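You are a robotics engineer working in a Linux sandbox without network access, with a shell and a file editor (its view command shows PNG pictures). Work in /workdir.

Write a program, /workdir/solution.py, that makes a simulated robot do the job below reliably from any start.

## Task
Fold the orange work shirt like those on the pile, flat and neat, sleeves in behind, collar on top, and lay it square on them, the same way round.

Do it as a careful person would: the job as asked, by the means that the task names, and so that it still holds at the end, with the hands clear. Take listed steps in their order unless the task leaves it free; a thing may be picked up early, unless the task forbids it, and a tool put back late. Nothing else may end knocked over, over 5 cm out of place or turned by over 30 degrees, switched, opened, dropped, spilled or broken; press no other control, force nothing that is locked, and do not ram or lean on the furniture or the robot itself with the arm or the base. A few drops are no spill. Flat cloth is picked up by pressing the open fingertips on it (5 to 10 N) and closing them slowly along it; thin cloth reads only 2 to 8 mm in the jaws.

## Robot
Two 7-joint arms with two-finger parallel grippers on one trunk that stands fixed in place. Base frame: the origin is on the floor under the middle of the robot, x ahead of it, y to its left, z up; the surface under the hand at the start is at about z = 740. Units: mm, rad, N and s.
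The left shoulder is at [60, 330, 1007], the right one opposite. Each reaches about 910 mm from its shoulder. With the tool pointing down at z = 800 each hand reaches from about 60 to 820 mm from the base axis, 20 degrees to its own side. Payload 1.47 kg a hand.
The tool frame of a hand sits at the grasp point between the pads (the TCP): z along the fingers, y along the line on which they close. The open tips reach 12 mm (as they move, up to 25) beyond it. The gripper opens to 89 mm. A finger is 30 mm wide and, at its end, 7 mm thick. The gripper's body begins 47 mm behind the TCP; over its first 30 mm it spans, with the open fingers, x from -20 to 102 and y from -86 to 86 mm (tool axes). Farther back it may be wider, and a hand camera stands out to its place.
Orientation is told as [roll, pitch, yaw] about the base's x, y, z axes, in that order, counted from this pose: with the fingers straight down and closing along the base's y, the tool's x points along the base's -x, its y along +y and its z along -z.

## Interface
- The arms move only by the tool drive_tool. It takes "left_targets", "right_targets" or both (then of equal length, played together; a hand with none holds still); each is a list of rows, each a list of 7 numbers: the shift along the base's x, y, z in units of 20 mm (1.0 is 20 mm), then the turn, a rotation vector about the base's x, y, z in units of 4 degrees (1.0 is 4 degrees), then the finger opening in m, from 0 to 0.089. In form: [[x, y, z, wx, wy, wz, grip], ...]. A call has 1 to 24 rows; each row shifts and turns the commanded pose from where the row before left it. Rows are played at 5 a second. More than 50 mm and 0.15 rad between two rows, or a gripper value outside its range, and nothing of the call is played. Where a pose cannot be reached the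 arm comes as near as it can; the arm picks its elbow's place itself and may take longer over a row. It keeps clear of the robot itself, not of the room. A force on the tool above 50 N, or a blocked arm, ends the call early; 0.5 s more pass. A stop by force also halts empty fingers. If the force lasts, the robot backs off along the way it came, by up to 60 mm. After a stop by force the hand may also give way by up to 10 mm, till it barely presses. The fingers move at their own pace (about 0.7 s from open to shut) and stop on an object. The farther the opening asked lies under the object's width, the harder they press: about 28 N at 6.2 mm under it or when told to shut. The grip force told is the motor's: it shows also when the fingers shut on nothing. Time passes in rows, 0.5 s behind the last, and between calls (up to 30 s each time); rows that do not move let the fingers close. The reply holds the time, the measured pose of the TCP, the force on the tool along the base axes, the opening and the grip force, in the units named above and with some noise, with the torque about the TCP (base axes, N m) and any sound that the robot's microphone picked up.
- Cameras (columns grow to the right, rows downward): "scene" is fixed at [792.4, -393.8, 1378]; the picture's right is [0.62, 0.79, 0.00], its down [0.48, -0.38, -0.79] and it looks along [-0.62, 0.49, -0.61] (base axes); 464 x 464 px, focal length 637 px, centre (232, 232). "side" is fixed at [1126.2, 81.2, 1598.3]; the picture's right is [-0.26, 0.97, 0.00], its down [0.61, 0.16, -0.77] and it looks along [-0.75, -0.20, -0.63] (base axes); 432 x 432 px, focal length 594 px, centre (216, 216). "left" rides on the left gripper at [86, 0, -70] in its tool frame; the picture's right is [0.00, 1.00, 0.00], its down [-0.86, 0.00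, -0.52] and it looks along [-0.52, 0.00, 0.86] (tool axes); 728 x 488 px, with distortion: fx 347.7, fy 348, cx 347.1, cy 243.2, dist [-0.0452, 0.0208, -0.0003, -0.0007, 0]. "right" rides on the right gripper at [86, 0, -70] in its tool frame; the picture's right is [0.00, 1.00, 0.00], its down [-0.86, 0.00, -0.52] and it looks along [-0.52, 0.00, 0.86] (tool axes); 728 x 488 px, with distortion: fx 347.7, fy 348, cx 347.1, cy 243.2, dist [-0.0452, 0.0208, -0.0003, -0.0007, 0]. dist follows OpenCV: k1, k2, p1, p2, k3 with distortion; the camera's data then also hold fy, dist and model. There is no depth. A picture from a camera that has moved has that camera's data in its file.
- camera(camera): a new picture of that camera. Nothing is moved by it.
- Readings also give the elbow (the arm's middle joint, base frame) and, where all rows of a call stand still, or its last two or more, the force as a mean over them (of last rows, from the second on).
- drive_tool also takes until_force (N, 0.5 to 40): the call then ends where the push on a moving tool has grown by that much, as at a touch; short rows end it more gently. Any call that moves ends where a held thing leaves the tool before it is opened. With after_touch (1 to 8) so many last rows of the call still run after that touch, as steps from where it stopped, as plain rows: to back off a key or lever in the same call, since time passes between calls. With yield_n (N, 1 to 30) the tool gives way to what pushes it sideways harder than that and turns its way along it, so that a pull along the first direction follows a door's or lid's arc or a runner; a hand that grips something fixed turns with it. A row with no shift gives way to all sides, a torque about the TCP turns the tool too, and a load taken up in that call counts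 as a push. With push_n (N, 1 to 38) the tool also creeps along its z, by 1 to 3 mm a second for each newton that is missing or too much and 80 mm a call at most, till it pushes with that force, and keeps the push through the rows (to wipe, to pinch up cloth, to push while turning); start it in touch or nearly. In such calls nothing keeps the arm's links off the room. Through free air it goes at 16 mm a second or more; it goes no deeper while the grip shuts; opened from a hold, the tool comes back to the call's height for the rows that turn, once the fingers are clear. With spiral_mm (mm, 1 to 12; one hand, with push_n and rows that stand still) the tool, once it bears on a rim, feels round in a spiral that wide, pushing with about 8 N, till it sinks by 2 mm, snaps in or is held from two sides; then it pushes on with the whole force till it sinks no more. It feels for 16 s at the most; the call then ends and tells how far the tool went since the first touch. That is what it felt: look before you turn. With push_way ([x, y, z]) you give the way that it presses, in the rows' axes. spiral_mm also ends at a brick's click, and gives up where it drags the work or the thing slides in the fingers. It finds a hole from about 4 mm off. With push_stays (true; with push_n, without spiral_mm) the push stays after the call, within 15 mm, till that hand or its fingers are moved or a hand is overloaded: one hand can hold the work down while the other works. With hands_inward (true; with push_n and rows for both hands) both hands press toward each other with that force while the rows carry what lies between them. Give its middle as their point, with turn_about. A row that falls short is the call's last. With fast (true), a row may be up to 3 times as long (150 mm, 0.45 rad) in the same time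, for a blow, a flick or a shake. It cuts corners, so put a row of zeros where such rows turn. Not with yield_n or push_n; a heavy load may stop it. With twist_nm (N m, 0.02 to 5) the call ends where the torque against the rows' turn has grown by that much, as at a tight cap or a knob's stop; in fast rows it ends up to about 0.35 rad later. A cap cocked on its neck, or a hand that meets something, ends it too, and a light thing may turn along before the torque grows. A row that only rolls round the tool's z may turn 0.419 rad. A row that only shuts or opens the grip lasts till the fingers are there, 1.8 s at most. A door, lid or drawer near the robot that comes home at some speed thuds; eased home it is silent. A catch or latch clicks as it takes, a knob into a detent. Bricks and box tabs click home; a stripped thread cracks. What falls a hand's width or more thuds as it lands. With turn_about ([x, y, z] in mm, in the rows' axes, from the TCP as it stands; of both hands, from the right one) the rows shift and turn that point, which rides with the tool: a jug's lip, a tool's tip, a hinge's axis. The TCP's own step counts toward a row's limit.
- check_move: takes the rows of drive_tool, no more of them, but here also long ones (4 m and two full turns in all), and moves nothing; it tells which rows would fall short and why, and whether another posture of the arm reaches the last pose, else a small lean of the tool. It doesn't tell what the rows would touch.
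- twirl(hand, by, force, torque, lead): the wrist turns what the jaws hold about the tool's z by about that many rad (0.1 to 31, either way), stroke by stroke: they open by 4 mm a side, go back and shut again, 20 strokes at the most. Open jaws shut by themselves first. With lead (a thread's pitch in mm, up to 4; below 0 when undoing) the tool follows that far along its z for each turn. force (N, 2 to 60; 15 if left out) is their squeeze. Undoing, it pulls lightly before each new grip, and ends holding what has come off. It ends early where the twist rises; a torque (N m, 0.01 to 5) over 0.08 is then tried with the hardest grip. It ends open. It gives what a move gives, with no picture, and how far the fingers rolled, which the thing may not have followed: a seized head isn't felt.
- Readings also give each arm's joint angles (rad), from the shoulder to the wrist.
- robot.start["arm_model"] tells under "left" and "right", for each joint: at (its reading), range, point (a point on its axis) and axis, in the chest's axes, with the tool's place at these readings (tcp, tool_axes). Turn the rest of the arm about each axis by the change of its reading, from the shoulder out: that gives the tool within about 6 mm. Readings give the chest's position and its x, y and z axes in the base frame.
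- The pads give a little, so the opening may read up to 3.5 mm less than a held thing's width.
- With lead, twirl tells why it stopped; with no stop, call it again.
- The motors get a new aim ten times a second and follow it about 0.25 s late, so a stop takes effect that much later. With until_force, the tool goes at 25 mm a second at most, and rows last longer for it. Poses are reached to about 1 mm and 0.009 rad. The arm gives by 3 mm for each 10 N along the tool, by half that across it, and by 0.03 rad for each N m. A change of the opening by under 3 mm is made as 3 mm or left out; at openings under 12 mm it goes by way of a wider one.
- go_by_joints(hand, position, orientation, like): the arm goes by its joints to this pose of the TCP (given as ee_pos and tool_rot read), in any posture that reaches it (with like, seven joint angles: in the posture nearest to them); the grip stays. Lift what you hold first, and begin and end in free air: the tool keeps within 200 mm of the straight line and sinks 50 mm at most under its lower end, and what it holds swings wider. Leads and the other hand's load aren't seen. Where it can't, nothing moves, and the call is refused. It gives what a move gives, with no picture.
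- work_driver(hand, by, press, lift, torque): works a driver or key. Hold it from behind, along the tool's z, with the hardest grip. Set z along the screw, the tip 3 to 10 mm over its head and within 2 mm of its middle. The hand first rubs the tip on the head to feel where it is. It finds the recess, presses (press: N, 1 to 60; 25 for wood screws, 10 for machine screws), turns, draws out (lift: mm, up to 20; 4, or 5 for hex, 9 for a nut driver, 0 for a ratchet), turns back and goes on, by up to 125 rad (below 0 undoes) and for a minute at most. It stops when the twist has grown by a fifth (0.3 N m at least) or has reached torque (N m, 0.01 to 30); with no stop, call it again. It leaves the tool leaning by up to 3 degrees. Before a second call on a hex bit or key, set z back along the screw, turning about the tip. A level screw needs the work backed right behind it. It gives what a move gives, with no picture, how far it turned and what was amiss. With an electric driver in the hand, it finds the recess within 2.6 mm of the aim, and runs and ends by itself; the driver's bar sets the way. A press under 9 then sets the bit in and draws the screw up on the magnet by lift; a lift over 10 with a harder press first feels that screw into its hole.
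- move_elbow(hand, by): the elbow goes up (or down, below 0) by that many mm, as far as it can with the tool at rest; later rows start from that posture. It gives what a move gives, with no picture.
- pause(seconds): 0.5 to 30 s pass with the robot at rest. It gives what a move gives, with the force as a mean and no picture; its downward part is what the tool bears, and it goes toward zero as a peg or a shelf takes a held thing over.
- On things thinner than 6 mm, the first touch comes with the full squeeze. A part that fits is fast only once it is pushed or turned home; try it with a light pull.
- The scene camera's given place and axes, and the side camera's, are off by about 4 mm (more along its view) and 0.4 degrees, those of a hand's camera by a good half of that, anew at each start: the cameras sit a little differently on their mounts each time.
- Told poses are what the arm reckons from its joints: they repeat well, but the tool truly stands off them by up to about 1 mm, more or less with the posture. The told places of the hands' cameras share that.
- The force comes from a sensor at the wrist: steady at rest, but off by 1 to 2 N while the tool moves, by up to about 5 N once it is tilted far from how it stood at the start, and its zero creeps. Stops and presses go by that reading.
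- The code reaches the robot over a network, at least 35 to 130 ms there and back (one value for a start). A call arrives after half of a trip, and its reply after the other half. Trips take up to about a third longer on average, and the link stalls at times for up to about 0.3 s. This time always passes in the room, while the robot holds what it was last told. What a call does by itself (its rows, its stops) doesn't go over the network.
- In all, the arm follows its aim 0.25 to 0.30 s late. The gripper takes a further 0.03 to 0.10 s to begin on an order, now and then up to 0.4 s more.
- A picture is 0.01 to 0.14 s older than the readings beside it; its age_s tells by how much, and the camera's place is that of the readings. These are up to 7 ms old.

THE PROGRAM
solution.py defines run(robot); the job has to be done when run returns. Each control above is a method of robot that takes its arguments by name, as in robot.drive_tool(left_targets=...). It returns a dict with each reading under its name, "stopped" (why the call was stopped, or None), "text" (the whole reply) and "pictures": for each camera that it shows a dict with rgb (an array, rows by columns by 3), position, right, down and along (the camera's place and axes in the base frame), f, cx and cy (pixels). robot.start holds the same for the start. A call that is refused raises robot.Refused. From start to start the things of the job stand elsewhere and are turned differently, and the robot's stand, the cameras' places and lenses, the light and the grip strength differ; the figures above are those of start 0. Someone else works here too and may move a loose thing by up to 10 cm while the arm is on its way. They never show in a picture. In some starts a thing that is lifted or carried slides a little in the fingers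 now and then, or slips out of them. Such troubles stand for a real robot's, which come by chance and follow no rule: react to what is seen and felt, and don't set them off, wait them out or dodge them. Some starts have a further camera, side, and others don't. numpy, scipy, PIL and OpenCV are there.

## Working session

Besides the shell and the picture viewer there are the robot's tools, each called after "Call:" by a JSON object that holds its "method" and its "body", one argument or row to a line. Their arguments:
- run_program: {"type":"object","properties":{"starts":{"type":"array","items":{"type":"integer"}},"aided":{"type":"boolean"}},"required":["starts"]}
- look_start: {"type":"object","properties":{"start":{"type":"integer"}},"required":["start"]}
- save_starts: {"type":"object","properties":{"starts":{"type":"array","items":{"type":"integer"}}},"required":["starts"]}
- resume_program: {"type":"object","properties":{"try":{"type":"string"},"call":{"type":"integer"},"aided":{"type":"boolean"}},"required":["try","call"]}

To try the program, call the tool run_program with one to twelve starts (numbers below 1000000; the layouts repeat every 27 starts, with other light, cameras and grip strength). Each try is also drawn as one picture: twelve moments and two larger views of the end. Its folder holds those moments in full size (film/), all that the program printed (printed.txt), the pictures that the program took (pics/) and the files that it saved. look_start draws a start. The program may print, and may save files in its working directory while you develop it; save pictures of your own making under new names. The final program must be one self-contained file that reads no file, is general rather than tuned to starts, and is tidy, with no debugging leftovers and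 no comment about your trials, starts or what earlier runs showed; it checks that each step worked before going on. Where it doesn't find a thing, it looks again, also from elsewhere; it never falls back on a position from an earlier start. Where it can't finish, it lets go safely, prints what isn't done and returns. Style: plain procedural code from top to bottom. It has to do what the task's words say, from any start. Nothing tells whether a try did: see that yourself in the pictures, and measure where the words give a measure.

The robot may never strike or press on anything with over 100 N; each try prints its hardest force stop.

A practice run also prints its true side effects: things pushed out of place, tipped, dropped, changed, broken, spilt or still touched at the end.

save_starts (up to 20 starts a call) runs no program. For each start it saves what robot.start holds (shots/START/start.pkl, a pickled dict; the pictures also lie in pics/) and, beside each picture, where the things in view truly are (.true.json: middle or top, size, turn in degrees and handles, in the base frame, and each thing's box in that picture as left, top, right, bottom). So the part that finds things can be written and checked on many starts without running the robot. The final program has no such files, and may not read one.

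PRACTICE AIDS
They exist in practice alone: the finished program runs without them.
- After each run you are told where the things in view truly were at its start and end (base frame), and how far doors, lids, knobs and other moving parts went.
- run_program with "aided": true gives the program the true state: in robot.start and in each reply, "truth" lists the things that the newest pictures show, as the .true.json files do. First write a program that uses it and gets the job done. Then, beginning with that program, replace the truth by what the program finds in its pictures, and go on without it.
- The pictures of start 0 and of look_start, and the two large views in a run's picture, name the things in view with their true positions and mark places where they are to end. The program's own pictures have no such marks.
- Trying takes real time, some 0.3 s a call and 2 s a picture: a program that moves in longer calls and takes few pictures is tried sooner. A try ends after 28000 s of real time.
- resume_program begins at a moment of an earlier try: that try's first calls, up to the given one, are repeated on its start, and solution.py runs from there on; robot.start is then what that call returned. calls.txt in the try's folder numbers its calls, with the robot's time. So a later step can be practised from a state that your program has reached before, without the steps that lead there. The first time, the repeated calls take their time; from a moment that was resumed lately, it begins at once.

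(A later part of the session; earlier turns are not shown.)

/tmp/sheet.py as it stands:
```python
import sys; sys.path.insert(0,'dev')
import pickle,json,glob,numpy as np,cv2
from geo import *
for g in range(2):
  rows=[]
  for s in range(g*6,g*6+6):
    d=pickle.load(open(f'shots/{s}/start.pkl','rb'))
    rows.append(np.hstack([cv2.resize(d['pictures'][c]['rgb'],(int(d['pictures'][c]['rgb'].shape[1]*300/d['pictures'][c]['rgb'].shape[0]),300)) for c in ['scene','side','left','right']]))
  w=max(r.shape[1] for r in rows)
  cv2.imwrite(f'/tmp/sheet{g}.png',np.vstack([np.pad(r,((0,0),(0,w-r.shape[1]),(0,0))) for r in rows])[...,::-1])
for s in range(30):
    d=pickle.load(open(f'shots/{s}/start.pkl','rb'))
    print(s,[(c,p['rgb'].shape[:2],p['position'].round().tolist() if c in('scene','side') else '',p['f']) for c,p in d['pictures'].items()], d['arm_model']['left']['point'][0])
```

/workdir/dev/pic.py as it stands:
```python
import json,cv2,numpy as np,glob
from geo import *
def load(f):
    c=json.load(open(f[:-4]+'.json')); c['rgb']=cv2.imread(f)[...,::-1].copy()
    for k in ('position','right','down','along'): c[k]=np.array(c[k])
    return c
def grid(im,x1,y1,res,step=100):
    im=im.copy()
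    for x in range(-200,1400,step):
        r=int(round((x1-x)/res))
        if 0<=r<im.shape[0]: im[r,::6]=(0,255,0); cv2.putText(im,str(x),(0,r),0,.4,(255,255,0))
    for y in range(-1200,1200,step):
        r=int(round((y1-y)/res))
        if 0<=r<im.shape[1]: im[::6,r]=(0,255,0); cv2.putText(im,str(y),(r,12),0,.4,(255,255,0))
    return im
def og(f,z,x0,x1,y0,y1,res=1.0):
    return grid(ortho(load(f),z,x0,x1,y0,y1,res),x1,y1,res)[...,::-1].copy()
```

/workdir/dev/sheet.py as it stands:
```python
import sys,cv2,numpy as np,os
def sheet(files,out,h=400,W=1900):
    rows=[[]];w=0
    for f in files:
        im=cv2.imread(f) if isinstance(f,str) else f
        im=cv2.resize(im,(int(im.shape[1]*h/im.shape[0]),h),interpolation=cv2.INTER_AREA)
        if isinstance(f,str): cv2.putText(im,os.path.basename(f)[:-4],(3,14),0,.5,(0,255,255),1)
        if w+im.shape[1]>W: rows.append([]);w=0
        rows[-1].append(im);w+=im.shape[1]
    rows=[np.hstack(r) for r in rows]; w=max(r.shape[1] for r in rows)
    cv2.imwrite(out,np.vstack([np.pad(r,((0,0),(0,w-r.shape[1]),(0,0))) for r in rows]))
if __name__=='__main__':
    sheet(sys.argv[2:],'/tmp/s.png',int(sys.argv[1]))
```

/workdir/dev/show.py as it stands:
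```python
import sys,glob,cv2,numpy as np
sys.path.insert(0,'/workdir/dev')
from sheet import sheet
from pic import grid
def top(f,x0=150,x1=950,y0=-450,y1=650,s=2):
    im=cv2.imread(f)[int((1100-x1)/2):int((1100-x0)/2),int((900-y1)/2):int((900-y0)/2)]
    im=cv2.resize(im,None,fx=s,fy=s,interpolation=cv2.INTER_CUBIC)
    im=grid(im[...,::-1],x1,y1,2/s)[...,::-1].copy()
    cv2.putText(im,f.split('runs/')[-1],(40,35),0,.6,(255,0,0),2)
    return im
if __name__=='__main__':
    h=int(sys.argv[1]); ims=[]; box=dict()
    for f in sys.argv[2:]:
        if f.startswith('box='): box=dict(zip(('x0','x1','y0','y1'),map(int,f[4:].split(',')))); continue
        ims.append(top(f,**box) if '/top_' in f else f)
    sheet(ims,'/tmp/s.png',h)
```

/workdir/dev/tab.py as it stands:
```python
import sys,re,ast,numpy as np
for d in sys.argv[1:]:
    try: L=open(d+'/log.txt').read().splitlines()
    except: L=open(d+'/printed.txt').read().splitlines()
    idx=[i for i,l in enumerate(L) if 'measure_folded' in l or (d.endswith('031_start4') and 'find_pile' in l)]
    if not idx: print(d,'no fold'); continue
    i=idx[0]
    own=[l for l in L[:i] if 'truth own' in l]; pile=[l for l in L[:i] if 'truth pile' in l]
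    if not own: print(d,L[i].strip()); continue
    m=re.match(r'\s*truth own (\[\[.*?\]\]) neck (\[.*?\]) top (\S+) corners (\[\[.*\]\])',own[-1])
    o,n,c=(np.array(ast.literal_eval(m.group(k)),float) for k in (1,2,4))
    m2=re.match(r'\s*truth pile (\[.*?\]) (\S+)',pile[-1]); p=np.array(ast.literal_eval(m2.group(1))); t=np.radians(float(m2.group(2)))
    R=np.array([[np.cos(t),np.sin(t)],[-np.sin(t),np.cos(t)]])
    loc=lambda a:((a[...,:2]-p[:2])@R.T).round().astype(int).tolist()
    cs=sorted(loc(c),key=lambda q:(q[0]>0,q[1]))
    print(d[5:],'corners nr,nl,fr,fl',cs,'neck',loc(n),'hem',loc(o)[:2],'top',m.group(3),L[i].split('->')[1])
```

```bash
cd /workdir && python3 dev/tab.py runs/040_*; python3 dev/fin.py runs/040_*; cp /tmp/s.png /tmp/s1.png; python3 - <<'E'
import cv2,glob,numpy as np
ims=[]
for f in sorted(glob.glob('runs/040_*/low.png')):
    im=cv2.imread(f)[0:260,100:620].copy(); cv2.putText(im,f[5:-8],(5,15),0,.5,(255,0,0),1); ims.append(im)
while len(ims)%3: ims.append(ims[0]*0)
cv2.imwrite('/tmp/s2.png',np.vstack([np.hstack(ims[k:k+3]) for k in range(0,len(ims),3)]))
E
python3 dev/show.py 470 box=230,860,-80,430 runs/040_start12/top_09.png runs/040_start1103/top_09.png runs/040_start1086/top_09.png runs/040_start1081/top_09.png; cat runs/040_start12/log.txt | cut -c1-250 | sed -n '10,75p'
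```

```text
040_start1081 corners nr,nl,fr,fl [[-171, -126], [-178, 130], [162, -141], [148, 144]] neck [172, 5] hem [[121, 33], [141, -42]] top 836.0  [[0, 1, 14, 2], 2.2, 146.9]
040_start1085 corners nr,nl,fr,fl [[-182, -116], [-183, 137], [157, -140], [147, 148]] neck [169, 6] hem [[129, 48], [117, -22]] top 836.0  [[5, -3, 12, 6], -2.0, 149.0]
040_start1086 corners nr,nl,fr,fl [[-161, -129], [-167, 126], [167, -142], [151, 135]] neck [175, -6] hem [[107, 11], [64, -9]] top 849.0  [[14, 6, 14, 1], -8.0, 147.1]
040_start1103 corners nr,nl,fr,fl [[-193, -126], [-190, 128], [150, -141], [132, 148]] neck [162, 5] hem [[115, 43], [80, -13]] top 840.0  [[22, 0, 7, 8], 1.5, 147.5]
040_start12 corners nr,nl,fr,fl [[-204, -111], [-175, 129], [140, -127], [134, 138]] neck [145, -6] hem [[142, 93], [50, 29]] top 853.0  [[36, 0, -6, -6], -0.3, 136.0]
040_start20 corners nr,nl,fr,fl [[-185, -124], [-168, 138], [155, -135], [142, 142]] neck [162, 1] hem [[124, 31], [105, -21]] top 838.0  [[13, 1, 5, 2], -2.2, 147.5]
040_start23 corners nr,nl,fr,fl [[-174, -122], [-165, 141], [163, -138], [141, 148]] neck [167, -4] hem [[128, 34], [127, -23]] top 839.0  [[2, -1, 11, 7], -8.4, 144.2]
040_start6 corners nr,nl,fr,fl [[-160, -139], [-181, 121], [177, -129], [142, 144]] neck [172, 5] hem [[117, 37], [115, -47]] top 835.0  [[2, 4, 14, -2], 4.6, 144.9]
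#8 d5 t=12.9/16 l[468, 200, 1221] F[-0.2, -0.4, 0.3] w88.8 J0.3,-0.5,0.1,2.0,-0.2,1.2,0.4 r[467, -260, 1220] F[-0.4, 1.2, 0.9] w88.8 J0.3,-0.6,-0.0,2.0,-0.2,1.1,0.3 
   view 3 745.0
   find_shoulders -> [{'left': [735, 218], 'right': [742, -113]}, 1.3]
#11 d11 t=16.5/23 l[736, 219, 865] F[0.0, -0.2, 0.2] w88.8 J0.2,0.9,-0.0,1.0,0.0,1.2,0.2 r[740, -113, 866] F[-0.3, 0.1, 0.7] w88.8 J0.3,1.0,0.0,0.8,-0.0,1.3,0.3 
   view 4 750.0
   mismatch -> 0.0
#14 d4 t=18.5/35 l[735, 219, 783] F[-0.1, -0.3, -0.1] w44.8 J0.2,1.0,-0.0,1.1,0.0,1.1,0.2 r[740, -113, 782] F[0.0, 0.1, 0.0] w45.1 J0.3,1.1,0.0,0.9,-0.0,1.1,0.3 
#15 d11 t=26.9/191 l[737, 220, 769] F[-0.3, 0.4, 6.9] w7.3 J0.2,1.0,-0.0,1.1,0.0,1.0,0.2 r[743, -113, 768] F[-0.4, 0.0, 6.8] w7.3 J0.3,1.1,0.0,0.9,-0.0,1.1,0.3 
#16 d3 t=28.3/214 l[714, 219, 842] F[0.1, -0.7, 0.1] w2.7 J0.2,0.8,-0.0,1.2,0.0,1.1,0.2 r[720, -113, 843] F[-0.1, 0.4, -0.1] w4.1 J0.3,0.9,0.0,1.1,-0.0,1.1,0.3 
#17 d23 t=33.5/292 l[701, -71, 1380] F[-0.3, -0.5, -0.2] w2.7 J0.4,0.5,0.3,0.9,-0.2,0.5,-0.9 r[342, -90, 1395] F[0.4, 0.7, -0.4] w3.5 J0.5,-0.2,0.2,1.0,0.1,1.9,2.2 
#18 d2 t=34.6/305 l[706, -70, 1380] F[-1.3, 0.0, -0.3] w2.7 J0.4,0.5,0.3,0.9,-0.2,0.5,-0.9 r[337, -90, 1394] F[0.8, 1.1, -0.2] w3.5 J0.5,-0.2,0.2,1.0,0.1,1.9,2.2 
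#19 d2 t=35.6/315 l[710, -70, 1380] F[-1.4, -0.2, -0.3] w2.7 J0.4,0.5,0.3,0.8,-0.2,0.6,-0.9 r[334, -89, 1395] F[1.3, 0.9, -0.2] w3.5 J0.5,-0.2,0.2,1.0,0.1,1.9,2.3 
#20 d2 t=36.7/326 l[713, -70, 1380] F[-1.8, -0.1, -0.2] w2.7 J0.4,0.5,0.3,0.8,-0.2,0.6,-0.9 r[331, -89, 1394] F[2.1, 0.4, -0.3] w3.5 J0.5,-0.2,0.2,1.0,0.1,1.9,2.3 
#21 d24 t=42.1/403 l[730, 279, 972] F[-1.1, -0.1, -0.1] w2.4 J-0.1,0.8,0.2,1.0,-0.0,1.4,-1.5 r[339, 261, 955] F[1.0, 0.8, 0.1] w3.5 J1.0,0.3,0.1,1.8,0.4,0.5,2.3 
#22 d11 t=45.6/450 l[730, 183, 875] F[-0.7, -0.3, 0.0] w2.4 J-0.6,1.2,1.1,1.2,-0.1,1.1,-1.6 r[336, 177, 881] F[-0.4, 0.0, 0.5] w3.5 J1.3,0.9,-0.2,0.9,-0.3,1.8,2.7 
#23 d2 t=47.3/475 l[742, 182, 874] F[-3.5, 0.0, 0.3] w2.4 J-0.6,1.5,1.5,1.1,-0.6,1.2,-1.4 r[324, 177, 881] F[2.5, 0.6, 1.0] w3.5 J1.4,0.9,-0.2,1.0,-0.3,1.8,2.7 
#24 d2 t=48.6/504 l[746, 183, 874] F[-4.2, 0.1, 0.0] w2.4 J-0.6,1.6,1.6,1.0,-0.7,1.3,-1.3 r[320, 177, 881] F[3.4, 0.0, 1.3] w3.5 J1.4,0.9,-0.2,1.0,-0.3,1.8,2.7 
#25 d8 t=51.8/557 l[730, 103, 784] F[-0.7, -0.3, 0.5] w2.4 J-0.5,1.9,1.9,1.1,-1.4,1.3,-1.0 r[338, 102, 783] F[-0.4, -0.3, 0.9] w3.5 J1.2,0.9,-0.2,1.3,-0.2,1.6,2.7 
#26 d4 t=53.4/578 l[731, 103, 893] F[0.3, -0.3, 0.3] w32.4 J-0.5,1.7,1.9,1.1,-1.3,1.4,-1.0 r[337, 102, 892] F[-1.3, 0.0, 0.4] w31.6 J1.2,0.8,-0.2,1.2,-0.2,1.8,2.7 
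#27 d13 t=56.7/588 l[542, 295, 1222] F[0.3, 0.0, 0.4] w88.8 J-1.3,1.0,2.3,1.8,-1.2,1.7,0.8 r[543, 0, 1221] F[-0.4, 1.3, 0.6] w88.8 J0.9,0.1,-0.2,1.4,-0.3,1.3,0.8 
   truth own [[734, 32, 742], [369, 91, 660], [330, 148, 573], [753, 165, 742]] neck [527.0, 18.0, 742.0] top 774.0 corners [[768, 320, 751], [317, 355, 714], [341, 42, 729], [734, 32, 742]]
   view 5 752.0
   measure_half -> [{'left': [663, 312], 'right': [673, 50]}, 346.7, None]
#30 d11 t=59.9/595 r[546, -458, 1222] F[-0.3, 1.6, 0.6] w88.8 J0.7,-0.4,-0.8,1.8,-0.3,1.1,-0.1 
   view 6 791.0
   find_pile -> [[599, -459], 0.0, 354.0, 'mask']
#32 d13 t=63.3/600 r[628, -654, 929] F[0.3, 0.5, 0.7] w88.8 J-0.2,0.9,-0.9,0.9,0.8,1.6,0.7 
   view 7 791.0
   mismatch -> 92.0
#34 d2 t=64.6/603 r[628, -654, 859] F[0.7, 0.5, 0.9] w88.8 J-0.1,1.0,-0.9,1.1,0.8,1.4,0.7 
#35 d4 t=69.2/608 r[628, -653, 759] F[-0.1, 0.2, 0.6] w88.8 J-0.1,1.1,-0.8,1.2,0.9,1.3,0.6 
#36 d4 t=70.7/612 r[608, -542, 760] F[1.0, -1.6, 0.9] w88.8 J0.2,0.9,-0.8,1.6,0.9,1.1,0.7 
#37 d3 t=71.9/616 r[588, -463, 758] F[0.4, -0.8, 0.2] w88.8 J0.5,0.8,-0.9,1.8,0.9,1.0,0.7 
#38 d3 t=73.2/620 r[567, -385, 759] F[0.5, -1.5, 0.7] w88.8 J0.7,0.7,-0.9,2.0,0.9,0.9,0.8 
#39 d5 t=74.8/622 r[566, -410, 929] F[0.2, 0.7, 0.7] w88.8 J0.8,0.4,-1.2,1.9,0.6,1.2,1.0 
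#40 d14 t=78.3/626 r[493, -225, 1222] F[-0.3, 1.1, 0.5] w88.8 J2.4,0.7,-2.5,1.9,0.5,1.2,-0.1 
   truth pile [559.0, -230.0, 789.0] -2.0
   view 8 791.0
   find_pile -> [[555, -230], -0.8, 351.4, 'mask']
#42 d6 t=80.3/629 l[542, 295, 1222] F[-0.2, -0.2, 0.6] w88.8 J-1.3,1.0,2.3,1.8,-1.2,1.7,0.8 r[543, 0, 1221] F[-0.3, 1.3, 0.7] w88.8 J1.9,0.6,-1.7,1.4,0.4,1.3,0.3 
   view 9 752.0
   measure_half -> [{'left': [662, 312], 'right': [673, 48]}, 346.8, None]
#45 d13 t=84.7/637 l[662, 313, 864] F[-0.1, 0.1, 0.3] w88.8 J-0.8,1.4,1.7,1.5,-1.5,1.7,-0.8 r[672, 46, 866] F[0.0, 0.4, 0.4] w88.8 J0.9,1.2,-1.0,0.7,1.0,1.5,1.8 
   view 10 750.0
   mismatch -> 0.0
#48 d4 t=87.4/653 l[662, 312, 784] F[-0.3, -0.1, 0.3] w59.9 J-0.9,1.5,1.6,1.6,-1.6,1.6,-0.8 r[672, 45, 782] F[0.1, 0.0, 0.2] w59.9 J0.9,1.3,-1.0,0.8,1.1,1.3,1.7 
#49 d13 t=93.4/779 l[663, 312, 770] F[0.3, -1.0, 7.3] w4.3 J-0.9,1.6,1.6,1.6,-1.6,1.6,-0.8 r[673, 46, 771] F[-0.7, 0.8, 7.6] w6.8 J0.9,1.3,-1.0,0.9,1.1,1.3,1.7 
#50 d3 t=94.6/810 l[641, 313, 845] F[0.1, -0.4, -0.5] w4.1 J-0.9,1.5,1.7,1.6,-1.5,1.7,-0.8 r[653, 45, 845] F[-0.1, 0.6, -0.1] w6.8 J1.0,1.1,-1.0,1.0,1.0,1.4,1.7 
#51 d21 t=99.5/940 l[431, 48, 1316] F[1.7, -0.6, -0.6] w4.1 J-0.5,0.4,1.7,0.9,-0.4,1.9,0.9 r[685, 22, 1308] F[-2.1, 2.5, 0.3] w6.5 J1.1,0.6,-1.1,0.9,0.8,1.1,0.3 
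#52 m0 t=101.0/982 l[432, 49, 1316] F[1.5, 0.0, -0.6] w4.1 J-0.2,0.8,2.2,0.9,-1.1,2.2,1.2 r[684, 22, 1308] F[-2.3, 1.8, 0.7] w6.5 J1.1,0.6,-1.1,0.9,0.8,1.1,0.3 
   truth own [[734, 39, 1277], [655, 63, 888], [617, 19, 822], [630, 62, 1117]] neck [737.0, 29.0, 1187.0] top 1317.0 corners [[759, 27, 1111], [759, 27, 1111], [415, 80, 1231], [409, -18, 972]]
   view 11 791.0
   pile_shift -> [0, 0]
#54 d24 t=106.7/1130 l[409, -242, 986] F[-0.1, -0.4, -0.3] w3.5 J-0.1,1.6,1.9,1.7,-1.6,1.1,1.6 r[673, -271, 993] F[0.4, -0.4, 0.0] w6.5 J0.7,0.8,-1.1,1.2,0.7,1.5,-0.2 
#55 d8 t=110.1/1184 l[414, -101, 840] F[0.4, -1.2, 1.5] w3.5 J-0.2,0.8,1.2,2.0,-0.8,0.7,1.3 r[679, -117, 840] F[-0.2, -0.8, 1.4] w6.5 J0.9,1.0,-0.9,1.3,0.8,1.3,-0.0 
#56 d4 t=111.3/1202 l[413, -100, 849] F[0.2, 0.1, -0.1] w31.6 J-0.3,0.8,1.2,2.0,-0.8,0.8,1.3 r[678, -117, 876] F[0.3, 0.2, 0.4] w32.4 J0.9,0.9,-0.9,1.2,0.7,1.3,-0.0 
#57 d2 t=112.5/1208 l[413, -102, 948] F[-0.1, -0.7, 0.6] w31.6 J-0.4,0.7,1.4,1.9,-0.6,1.0,1.3 r[678, -116, 951] F[0.0, 0.4, 0.6] w32.4 J0.8,0.9,-1.0,1.1,0.7,1.5,0.0 
#58 d12 t=115.6/1212 l[437, 300, 1222] F[-0.1, -0.1, 0.4] w31.6 J-1.6,1.0,2.6,2.0,-1.0,1.7,0.8 
#59 d8 t=117.8/1215 r[502, -231, 1221] F[-0.3, 1.3, 0.5] w88.8 J2.3,0.7,-2.4,1.9,0.5,1.2,-0.2 
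   truth own [[704, -142, 800], [610, -203, 802], [578, -152, 800], [599, -255, 816]] neck [704.0, -241.0, 800.0] top 853.0 corners [[698, -97, 817], [389, -95, 810], [351, -334, 828], [694, -362, 813]]
   view 12 809.0
   find_pile -> [[534, -233], -0.8, 381.6, 'mask']
   measure_folded -> [[36, 0, -6, -6], -0.3, 136.0]
#61 d18 t=122.5/1223 l[548, 82, 804] F[0.4, 0.0, 0.4] w88.8 J-1.2,1.9,1.3,2.0,-0.6,0.6,-1.5 
#63 d9 t=125.1/1228 l[539, 227, 1121] F[0.3, 0.6, 0.3] w88.8 J-1.8,0.7,2.1,2.0,-0.4,1.0,-0.3 
Not done: the shirt lies on the pile, but not neatlyTraceback (most recent call last):
  File "/workdir/dev/fin.py", line 27, in <module>
    ims=[i for i in map(final,sys.argv[1:]) if i is not None]
                    ~~~^^^^^^^^^^^^^^^^^^^^
  File "/workdir/dev/fin.py", line 22, in final
    for q in np.arange(-sz[1]/2,sz[1]/2,10): cv2.circle(o,P(sa*sz[0]/2,q),1,(255,0,0),-1)
                        ~~^^^
TypeError: 'float' object is not subscriptable
```

View /tmp/s1.png

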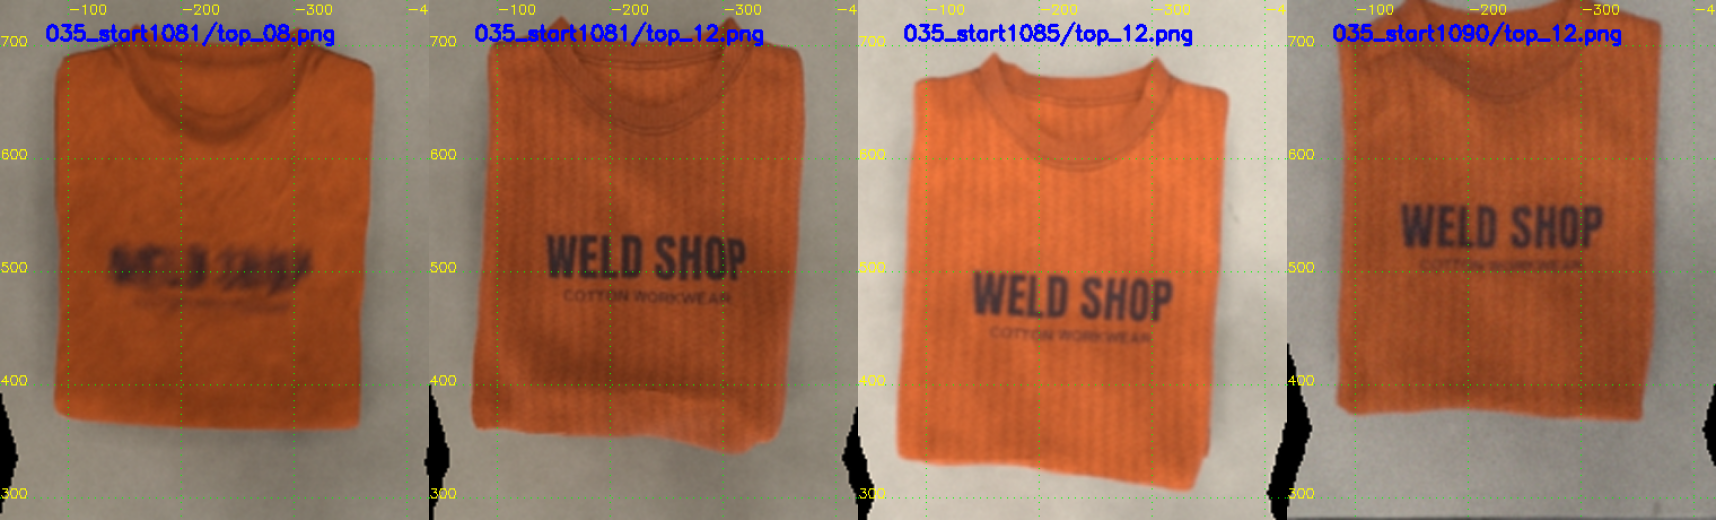

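View /tmp/s2.png

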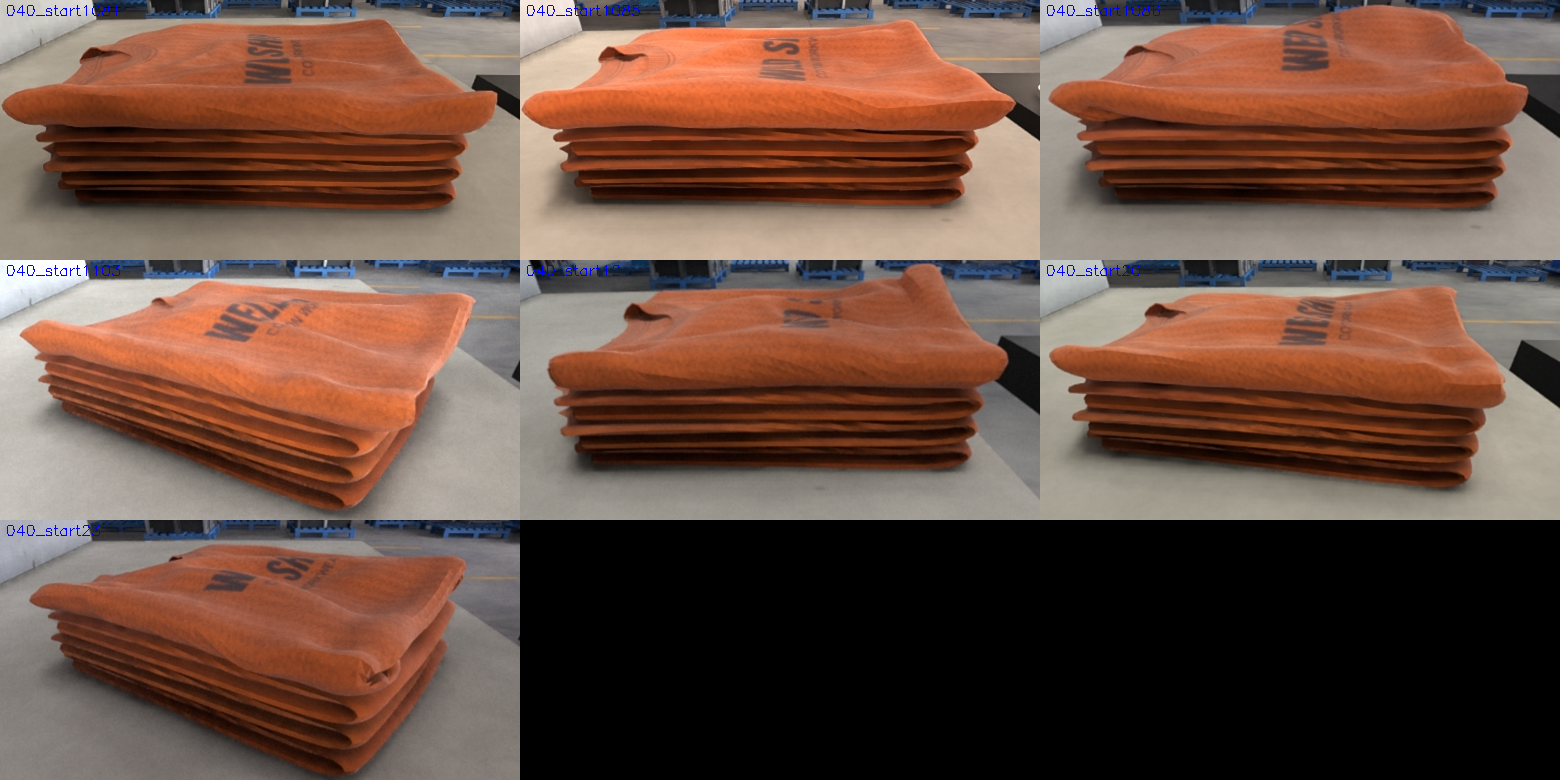

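View /tmp/s.png

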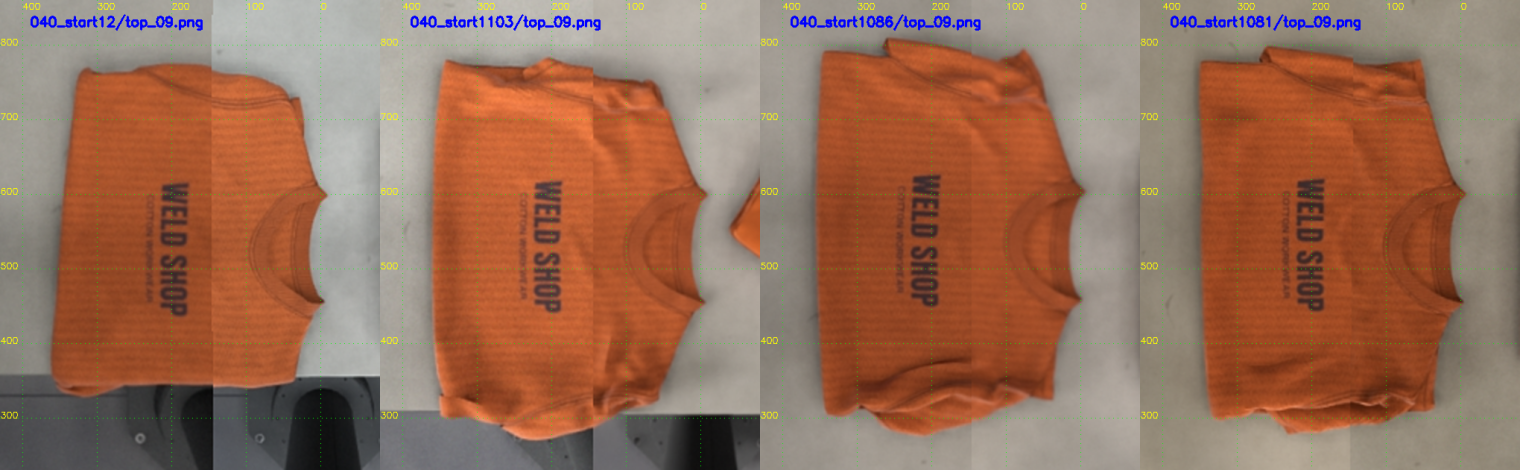

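```bash
cd /workdir && wc -l dev/main.py && cat dev/main.py | sed -n 1,420p
```

```text
617 dev/main.py
"""Folds the orange work shirt and lays it on the pile of folded ones.

1. The shirt is lifted by its shoulders and laid down in an S, so that its lower half lies behind the upper one.
2. The pile is slid to where both hands reach over it.
3. The shirt is lifted by one side's fold line and laid on the pile in an S, so that both sleeves go behind.
4. The pile is slid back to its place.

Lengths are in mm, angles in degrees, both in the base frame.
"""
import cv2
import numpy as np
from scipy import ndimage, signal
from scipy.spatial.transform import Rotation as Rot

HANDS = ("left", "right")
SHOULDER = {"left": np.array([60.0, 330.0, 1007.0]), "right": np.array([60.0, -330.0, 1007.0])}
TIP = 25.0              # shut fingertips beyond the TCP
OPEN = 0.089
TABLE = 740.0
PILE_TOP = 791.0
PILE_HALF_WIDTH = 143.0
SHIRT_LENGTH = 660.0    # collar half and hem half together, as seen from above
COLLAR_WIDTH = 148.0
TWO_LAYERS, FOUR_LAYERS = 1.5, 4.7      # the least that they read in the jaws

CELL = 2.0              # the view from above is a grid of such cells
GRID = np.stack(np.meshgrid(np.arange(1100, 0, -CELL), np.arange(900, -1100, -CELL), indexing="ij"), -1).astype(np.float32)

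state = {}


class Unfinished(Exception):
    pass


# ---------------------------------------------------------------- geometry

def unit(v):
    return np.asarray(v, float) / np.linalg.norm(v)


def heading(angle):
    return np.array([np.cos(np.radians(angle)), np.sin(np.radians(angle))])


def angle_of(v):
    return np.degrees(np.arctan2(v[1], v[0]))


def left_of(v):
    return np.array([-v[1], v[0]])


def at(xy, z):
    return np.array([xy[0], xy[1], z], float)


def tool(yaw, lean=0.0, toward=0.0):
    """The hand camera on the side of the heading yaw, the fingers leaning to the heading toward."""
    return Rot.from_rotvec(np.radians(lean) * at(heading(toward - 90), 0)) * Rot.from_euler("z", 180 + yaw, degrees=True)


def fingers(turn):
    return turn.apply([0, 0, -1])


def reaches(hand, tip, way):
    """Whether the wrist gets there, from its offsets behind the TCP and the length of the arm."""
    wrist = tip - (TIP + 249) * way - SHOULDER[hand]
    return np.hypot(np.linalg.norm(wrist - (wrist @ way) * way) - 76, wrist @ way) < 629


def holding(hand, tip, yaw, lean=0.0, toward=0.0):
    """The pose with the wanted lean, or leaning as much farther from the shoulder as the reach asks."""
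    turn = tool(yaw, lean, toward)
    axis = unit(np.cross(fingers(turn), tip - SHOULDER[hand]))
    for more in np.radians(np.arange(91)):
        leaning = Rot.from_rotvec(more * axis) * turn
        if reaches(hand, tip, fingers(leaning)):
            break
    return tip, leaning


def leans(hand, tip, yaw):
    """The leans that reach the place with both fingertips at one height."""
    return [lean for lean in range(-20, 56) if reaches(hand, tip, fingers(tool(yaw, lean, yaw)))]


def level(hand, tip, yaw, lean=0.0):
    possible = leans(hand, tip, yaw)
    if not possible:
        raise Unfinished("a place is out of the %s hand's reach" % hand)
    return tool(yaw, min(possible, key=lambda other: abs(other - lean)), yaw)


# ---------------------------------------------------------------- moving

def pose(hand):
    """The place of the fingertips and the turn of the tool."""
    turn = Rot.from_euler("xyz", state["reply"][hand + "_tool_rot"])
    return np.array(state["reply"][hand + "_ee_pos"]) + TIP * fingers(turn), turn


def place(hand):
    return pose(hand)[0]


def width(hand):
    return state["reply"][hand + "_width"]


def lacking(least):
    """The hands that have less cloth between their fingers than they should."""
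    return [hand for hand in HANDS if width(hand) < least[hand]]


def carrying():
    return all(state["grip"][hand] == 0 and width(hand) > TWO_LAYERS and place(hand)[2] > PILE_TOP + 100 for hand in HANDS)


def rows_along(hand, path):
    tip, turn = pose(hand)
    tcp, rows = tip - TIP * fingers(turn), []
    for next_tip, next_turn, grip in path:
        shift, spin = next_tip - TIP * fingers(next_turn) - tcp, (next_turn * turn.inv()).as_rotvec()
        shift *= min(1, 49 / max(np.linalg.norm(shift), 1))
        spin *= min(1, 0.147 / max(np.linalg.norm(spin), 0.01))
        rows.append([float(v) for v in (*shift / 20, *np.degrees(spin) / 4, grip)])
        tcp, turn = tcp + shift, Rot.from_rotvec(spin) * turn
    return rows


def play(paths, **options):
    """Plays a list of (fingertips, turn, grip) for each hand, and tells whether the hands got through it.

    Where an arm falls behind, or carried cloth tugs, the rest is played in short pieces.
    """
    count, first, setbacks = len(next(iter(paths.values()))), 0, 0
    while first < count and setbacks < 4:
        last = min(first + (4 if setbacks else 24), count)
        targets = {hand + "_targets": rows_along(hand, path[first:last]) for hand, path in paths.items()}
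        state["reply"] = state["robot"].drive_tool(**targets, **options)
        state["grip"].update({hand: path[last - 1][2] for hand, path in paths.items()})
        if state["reply"]["stopped"] and not carrying():
            return False
        off = [max(np.linalg.norm(place(hand) - path[k][0]) for hand, path in paths.items()) for k in range(first, last)]
        if off[-1] > 12 and not options:
            setbacks, last = setbacks + 1, first + int(np.argmin(off)) + 1
        first = last
    return first == count and off[-1] < 40


def travel(*legs, rest=0, **options):
    """A leg gives (fingertips, turn, grip) for some hands, None to keep one, and may give a row's "step"."""
    hands = [hand for hand in HANDS if any(hand in leg for leg in legs)]
    now = {hand: (*pose(hand), state["grip"][hand]) for hand in hands}
    paths = {hand: [] for hand in hands}
    for leg in legs:
        goal = {hand: [old if new is None else new for old, new in zip(now[hand], (*leg.get(hand, ()), None, None, None))]
                for hand in hands}
        spins = {hand: (goal[hand][1] * now[hand][1].inv()).as_rotvec() for hand in hands}
        count = int(np.ceil(max(max(np.linalg.norm(goal[hand][0] - now[hand][0]) / leg.get("step", 44),
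                                    np.linalg.norm(spins[hand]) / 0.13, 1) for hand in hands)))
        for hand in hands:
            (tip, turn, _), (end, _, grip) = now[hand], goal[hand]
            paths[hand] += [(tip + (end - tip) * k / count, Rot.from_rotvec(spins[hand] * k / count) * turn, grip)
                            for k in range(1, count + 1)]
        now = goal
    return play({hand: path + path[-1:] * rest for hand, path in paths.items()}, **options)


def move(*legs, rest=0):
    if not travel(*legs, rest=rest):
        raise Unfinished("a move failed: " + (state["reply"]["stopped"] or "an arm fell short"))


def get_ready():
    """Raises both hands, their cameras ahead and looking straight down."""
    waiting = {"left": 250, "right": -250}
    for hand in HANDS * 2:
        if hand in waiting:
            try:
                state["reply"] = state["robot"].go_by_joints(
                    hand=hand, position=[450, waiting[hand], 1300], orientation=tool(0, 31).as_euler("xyz").tolist(),
                    like=[0.29, -0.49, 0, 1.73, -0.15, 1.38, 0.28])
            except state["robot"].Refused:
                continue
            if not state["reply"]["stopped"]:
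                del waiting[hand]
    if waiting:
        raise Unfinished("the hands could not be raised")


# ---------------------------------------------------------------- handling cloth

def pinch(hands, opening, force):
    """Presses the open fingertips on the cloth below them and closes them slowly."""
    travel({hand: (at(place(hand), TABLE + 18), None, opening) for hand in hands} | {"step": 25})
    closing = [opening] * 4 + list(np.arange(opening - 0.007, 0.011, -0.007)) + [0.0] * 3
    play({hand: [(*pose(hand), grip) for grip in closing] for hand in hands}, push_n=force, push_way=[0, 0, -1])


def unpinch(hands, opening):
    """Opens the fingers along the cloth, which smooths it again, and lifts them off."""
    widening = list(np.arange(0.014, opening, 0.007)) + [opening] * 2
    play({hand: [(*pose(hand), grip) for grip in widening] for hand in hands}, push_n=3, push_way=[0, 0, -1])
    move({hand: (at(place(hand), TABLE + 25),) for hand in hands})


def span():
    return np.linalg.norm(place("left") - place("right"))


def tension():
    return (np.array(state["reply"]["right_force"]) - state["reply"]["left_force"]) @ unit(place("left") - place("right")) / 2


def stretch(force, most):
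    """Draws the hands apart till the cloth between them pulls with about that force."""
    limit = span() + most
    while span() < limit - 4 and tension() < force - 0.6:
        more = min(np.clip((force - tension()) / 0.15, 6, 26), limit - span()) / 2 * unit(place("left") - place("right"))
        move({"left": (place("left") + more,), "right": (place("right") - more,)}, rest=1)


def let_go():
    travel({hand: (None, None, 0.032) for hand in HANDS}, {hand: (place(hand) + [0, 0, 110],) for hand in HANDS})


# ---------------------------------------------------------------- seeing

def project(camera, points):
    d = points - np.asarray(camera["position"])
    depth = d @ np.asarray(camera["along"])
    a, b = (d @ np.asarray(camera[axis]) / np.maximum(depth, 1.0) for axis in ("right", "down"))
    r2 = a * a + b * b
    k1, k2, p1, p2, k3 = camera.get("dist", np.zeros(5))
    gain = 1 + r2 * (k1 + r2 * (k2 + r2 * k3))
    u = camera["f"] * (a * gain + 2 * p1 * a * b + p2 * (r2 + 2 * a * a)) + camera["cx"]
    v = camera.get("fy", camera["f"]) * (b * gain + p1 * (r2 + 2 * b * b) + 2 * p2 * a * b) + camera["cy"]
    hidden = (depth < 1) | (r2 > 2.2)
    return np.where(hidden, -9, u).astype(np.float32), np.where(hidden, -9, v).astype(np.float32)


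def clear_of_fingers(camera):
    clear = np.ones(camera["rgb"].shape[:2], np.uint8)
    for finger in ([(178, 296), (216, 296), (236, 366), (200, 488), (10, 488), (60, 428), (104, 412)],
                   [(524, 296), (488, 296), (468, 366), (506, 488), (700, 488), (646, 428), (600, 412)]):
        cv2.fillPoly(clear, [np.array(finger)], 0)
    return clear


def top_view(hands, z):
    """New pictures of these hands' cameras, drawn on the grid at height z, and the cells that they show."""
    rgb = np.zeros((*GRID.shape[:2], 3), np.uint8)
    best = np.full(GRID.shape[:2], np.inf, np.float32)
    for hand in hands:
        camera = state["robot"].camera(camera=hand)["pictures"][hand]
        u, v = project(camera, np.dstack([GRID, np.full(GRID.shape[:2], z, np.float32)]))
        slant = np.linalg.norm(GRID - camera["position"][:2], axis=-1) / (camera["position"][2] - z)
        take = (cv2.remap(clear_of_fingers(camera), u, v, cv2.INTER_NEAREST) > 0) & (slant < best)
        rgb[take] = cv2.remap(camera["rgb"], u, v, cv2.INTER_LINEAR, borderMode=cv2.BORDER_REPLICATE)[take]
        best[take] = slant[take]
    return rgb, np.isfinite(best)


def orange(rgb):
    r, g, b = np.moveaxis(rgb.astype(np.float32), -1, 0)
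    strength = (r - b) / np.maximum(r, 1)
    likely = (strength > 0.4) & (r - g > 0.22 * r) & (r > 45)
    return likely & (strength > 0.66 * np.median(strength[likely])) if likely.any() else likely


def patches(rgb):
    labels, count = ndimage.label(ndimage.binary_opening(ndimage.binary_fill_holes(orange(rgb))))
    sizes = np.bincount(labels.ravel()) * CELL ** 2
    return [labels == k for k in range(1, count + 1) if sizes[k] > 30000]


def middle(mask):
    return GRID[mask].mean(0).astype(float)


def outline(mask):
    contour = max(cv2.findContours(mask.astype(np.uint8), cv2.RETR_EXTERNAL, cv2.CHAIN_APPROX_NONE)[0], key=len)
    return GRID[contour[:, 0, 1], contour[:, 0, 0]].astype(float)


def extreme(points, way, band=3.0):
    reach = points @ unit(way)
    return points[reach > reach.max() - band].mean(0)


def look_from(spots, z):
    """Holds each hand's camera straight over its spot, 480 mm above the table."""
    move({hand: holding(hand, at(np.asarray(xy) - [40, 0], TABLE + 460), 0, 31) + (OPEN,) for hand, xy in spots.items()})
    return top_view(spots, z)


def mismatch(mask, spots, z, radius, slack):
    """The area around the hands' spots in which new pictures differ from the mask by more than the slack."""
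    rgb, seen = top_view(spots, z)
    cloth = orange(rgb)
    inside, outside = (ndimage.distance_transform_edt(side) * CELL for side in (mask, ~mask))
    near = np.any([np.linalg.norm(GRID - xy, axis=-1) < radius for xy in spots.values()], axis=0)
    wrong = seen & near & np.where(cloth, outside > slack, (inside > 10) & (inside < 45))
    return ndimage.binary_opening(wrong).sum() * CELL ** 2


def find_both():
    """The masks of the loose shirt and of the pile, which lies to its right."""
    for spots in ({"left": (520, 200), "right": (520, -260)}, {"left": (600, 80), "right": (600, -420)},
                  {"left": (430, 330), "right": (480, -520)}):
        found = sorted(patches(look_from(spots, TABLE + 5)[0]), key=lambda mask: -middle(mask)[1])
        if len(found) >= 2:
            return found[0], found[-1]
    raise Unfinished("the shirt and the pile were not both found")


def find_pile():
    """The middle, turn, length and mask of the pile, seen from straight above."""
    for shift in ((0, 0), (-60, -90), (-60, 90)):
        spot = state["pile"] + shift
        found = patches(look_from({"right": spot}, state["top"])[0])
        if not found:
            continue
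        mask = min(found, key=lambda other: np.linalg.norm(middle(other) - state["pile"]))
        edge = outline(mask)
        turn = (cv2.minAreaRect(edge.astype(np.float32))[2] + 45) % 90 - 45
        axes = np.array([heading(turn), heading(turn + 90)])
        low, high = (edge @ axes.T).min(0), (edge @ axes.T).max(0)
        state["pile"] = (low + high) / 2 @ axes
        if np.linalg.norm(state["pile"] - spot) < 130:
            return state["pile"] - state["overhang"], turn, (high - low)[0], mask
    raise Unfinished("the pile was not found")


def find_shoulders(mask):
    """Grip places on the two tips of the far edge, and the heading from hem to collar."""
    edge = outline(mask)
    hull = cv2.convexHull(edge.astype(np.float32))[:, 0].astype(float)
    sides = []
    for a, b in zip(hull, np.roll(hull, -1, 0)):
        out = left_of(unit(b - a))
        out *= np.sign(out @ (a - edge.mean(0)))
        sides.append((np.linalg.norm(b - a) * (out[0] > 0.5), out))
    out = max(sides, key=lambda side: side[0])[1]
    ways = {hand: unit(out + side * 0.75 * left_of(out)) for hand, side in zip(HANDS, (1, -1))}
    return {hand: extreme(edge, way) - 24 * way for hand, way in ways.items()}, angle_of(out)


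def measure_half(mask):
    """The halved shirt, collar to the right: grip places on the fold line of its far side, its length, and what is amiss."""
    edge = outline(mask)
    corner = extreme(edge, heading(60))
    crease = edge[(edge[:, 0] < corner[0] - 30) & (edge[:, 0] > corner[0] - 380) & (edge[:, 1] > corner[1] - 70)]
    if len(crease) < 140:
        return None, 0, "it has no straight fold"
    inward = -unit([1, np.polyfit(crease[:, 0], crease[:, 1], 1)[0]])
    up = left_of(inward)
    corner = corner + (crease.mean(0) - corner) @ up * up
    local = (edge - corner) @ np.array([up, inward]).T
    sides = [local[np.abs(local[:, 1] - centre) < 62] for centre in (168, 168 + COLLAR_WIDTH)]
    far, near = (extreme(side, [1, tilt], 2) for side, tilt in zip(sides, (-0.1, 0.1)))
    if abs(near[1] - far[1] - COLLAR_WIDTH) > 25 or abs(near[0] - far[0]) > 30:
        return None, 0, "its collar does not lie flat"
    line = far[1] - 68
    shoulder = local[np.abs(local[:, 1] - line) < 3, 0].max()
    depth = min(SHIRT_LENGTH - far[0], shoulder) - 26
    return {"left": corner + 25 * up + 95 * inward, "right": corner + depth * up + line * inward}, far[0], None


def find_half():
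    """The halved shirt's mask, the grip places on it and its length."""
    fault = "it was not found"
    for spots in ({"left": (595, 295), "right": (595, 0)}, {"left": (520, 400), "right": (520, -40)}):
        found = [mask for mask in patches(look_from(spots, TABLE + 12)[0]) if middle(mask)[1] > 0]
        if found:
            mask = max(found, key=np.sum)
            grips, length, fault = measure_half(mask)
            if not fault:
                return mask, grips, length
    raise Unfinished("the shirt is not well halved: " + fault)


def pile_shift(pile):
    """How far the pile has been moved, from the part of it that shows beside the hanging shirt."""
    rgb, seen = top_view(["right"], PILE_TOP)
    votes = np.where(orange(rgb), 1.0, -1.0) * (seen & (GRID[..., 1] < -60))
    cells = int(120 / CELL)
    fits = signal.correlate(np.pad(votes, cells), pile.astype(float), mode="valid", method="fft")
    shifts = CELL * (cells - np.stack(np.indices(fits.shape), -1))
    best = shifts.reshape(-1, 2)[np.argmax(fits * CELL ** 2 - 25 * np.linalg.norm(shifts, axis=-1))]
    return best * (np.linalg.norm(best) > 20)


def measure_folded(mask, pile_outline, turn):
    """How far the outline lies beyond the pile's at the near, right, far and left edge, and the collar off its middle."""
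    axes = np.array([heading(turn), heading(turn + 90)])
    new, old = outline(mask) @ axes.T, pile_outline @ axes.T
    beyond = np.concatenate([old.min(0) - new.min(0), new.max(0) - old.max(0)])
    centre = (new[:, 1].min() + new[:, 1].max()) / 2
    points = [extreme(new[np.abs(new[:, 1] - centre - side * 70) < 45], [1, 0], 2) for side in (1, -1)]
    return beyond, (points[0][1] + points[1][1]) / 2 - centre, points[0][1] - points[1][1]


# ---------------------------------------------------------------- the steps

def abreast(centre, z, facing, gap, left=0.0, right=0.0, step=44):
    """A leg with the hands side by side; left and right tell how far their fingers lean ahead.

    The cloth hangs over the tips of fingers that lean back, so such a hand goes lower.
    """
    side = gap / 2 * heading(facing + 90)
    return {"left": holding("left", at(centre + side, z), facing, left, facing),
            "right": holding("right", at(centre - side, z + 0.42 * min(right, 0)), facing, right, facing), "step": step}


def take_hold(mask, spots, yaw, opening, least):
    """Pinches the cloth at the two spots and lifts it a little; False, with empty hands, if that fails."""
```

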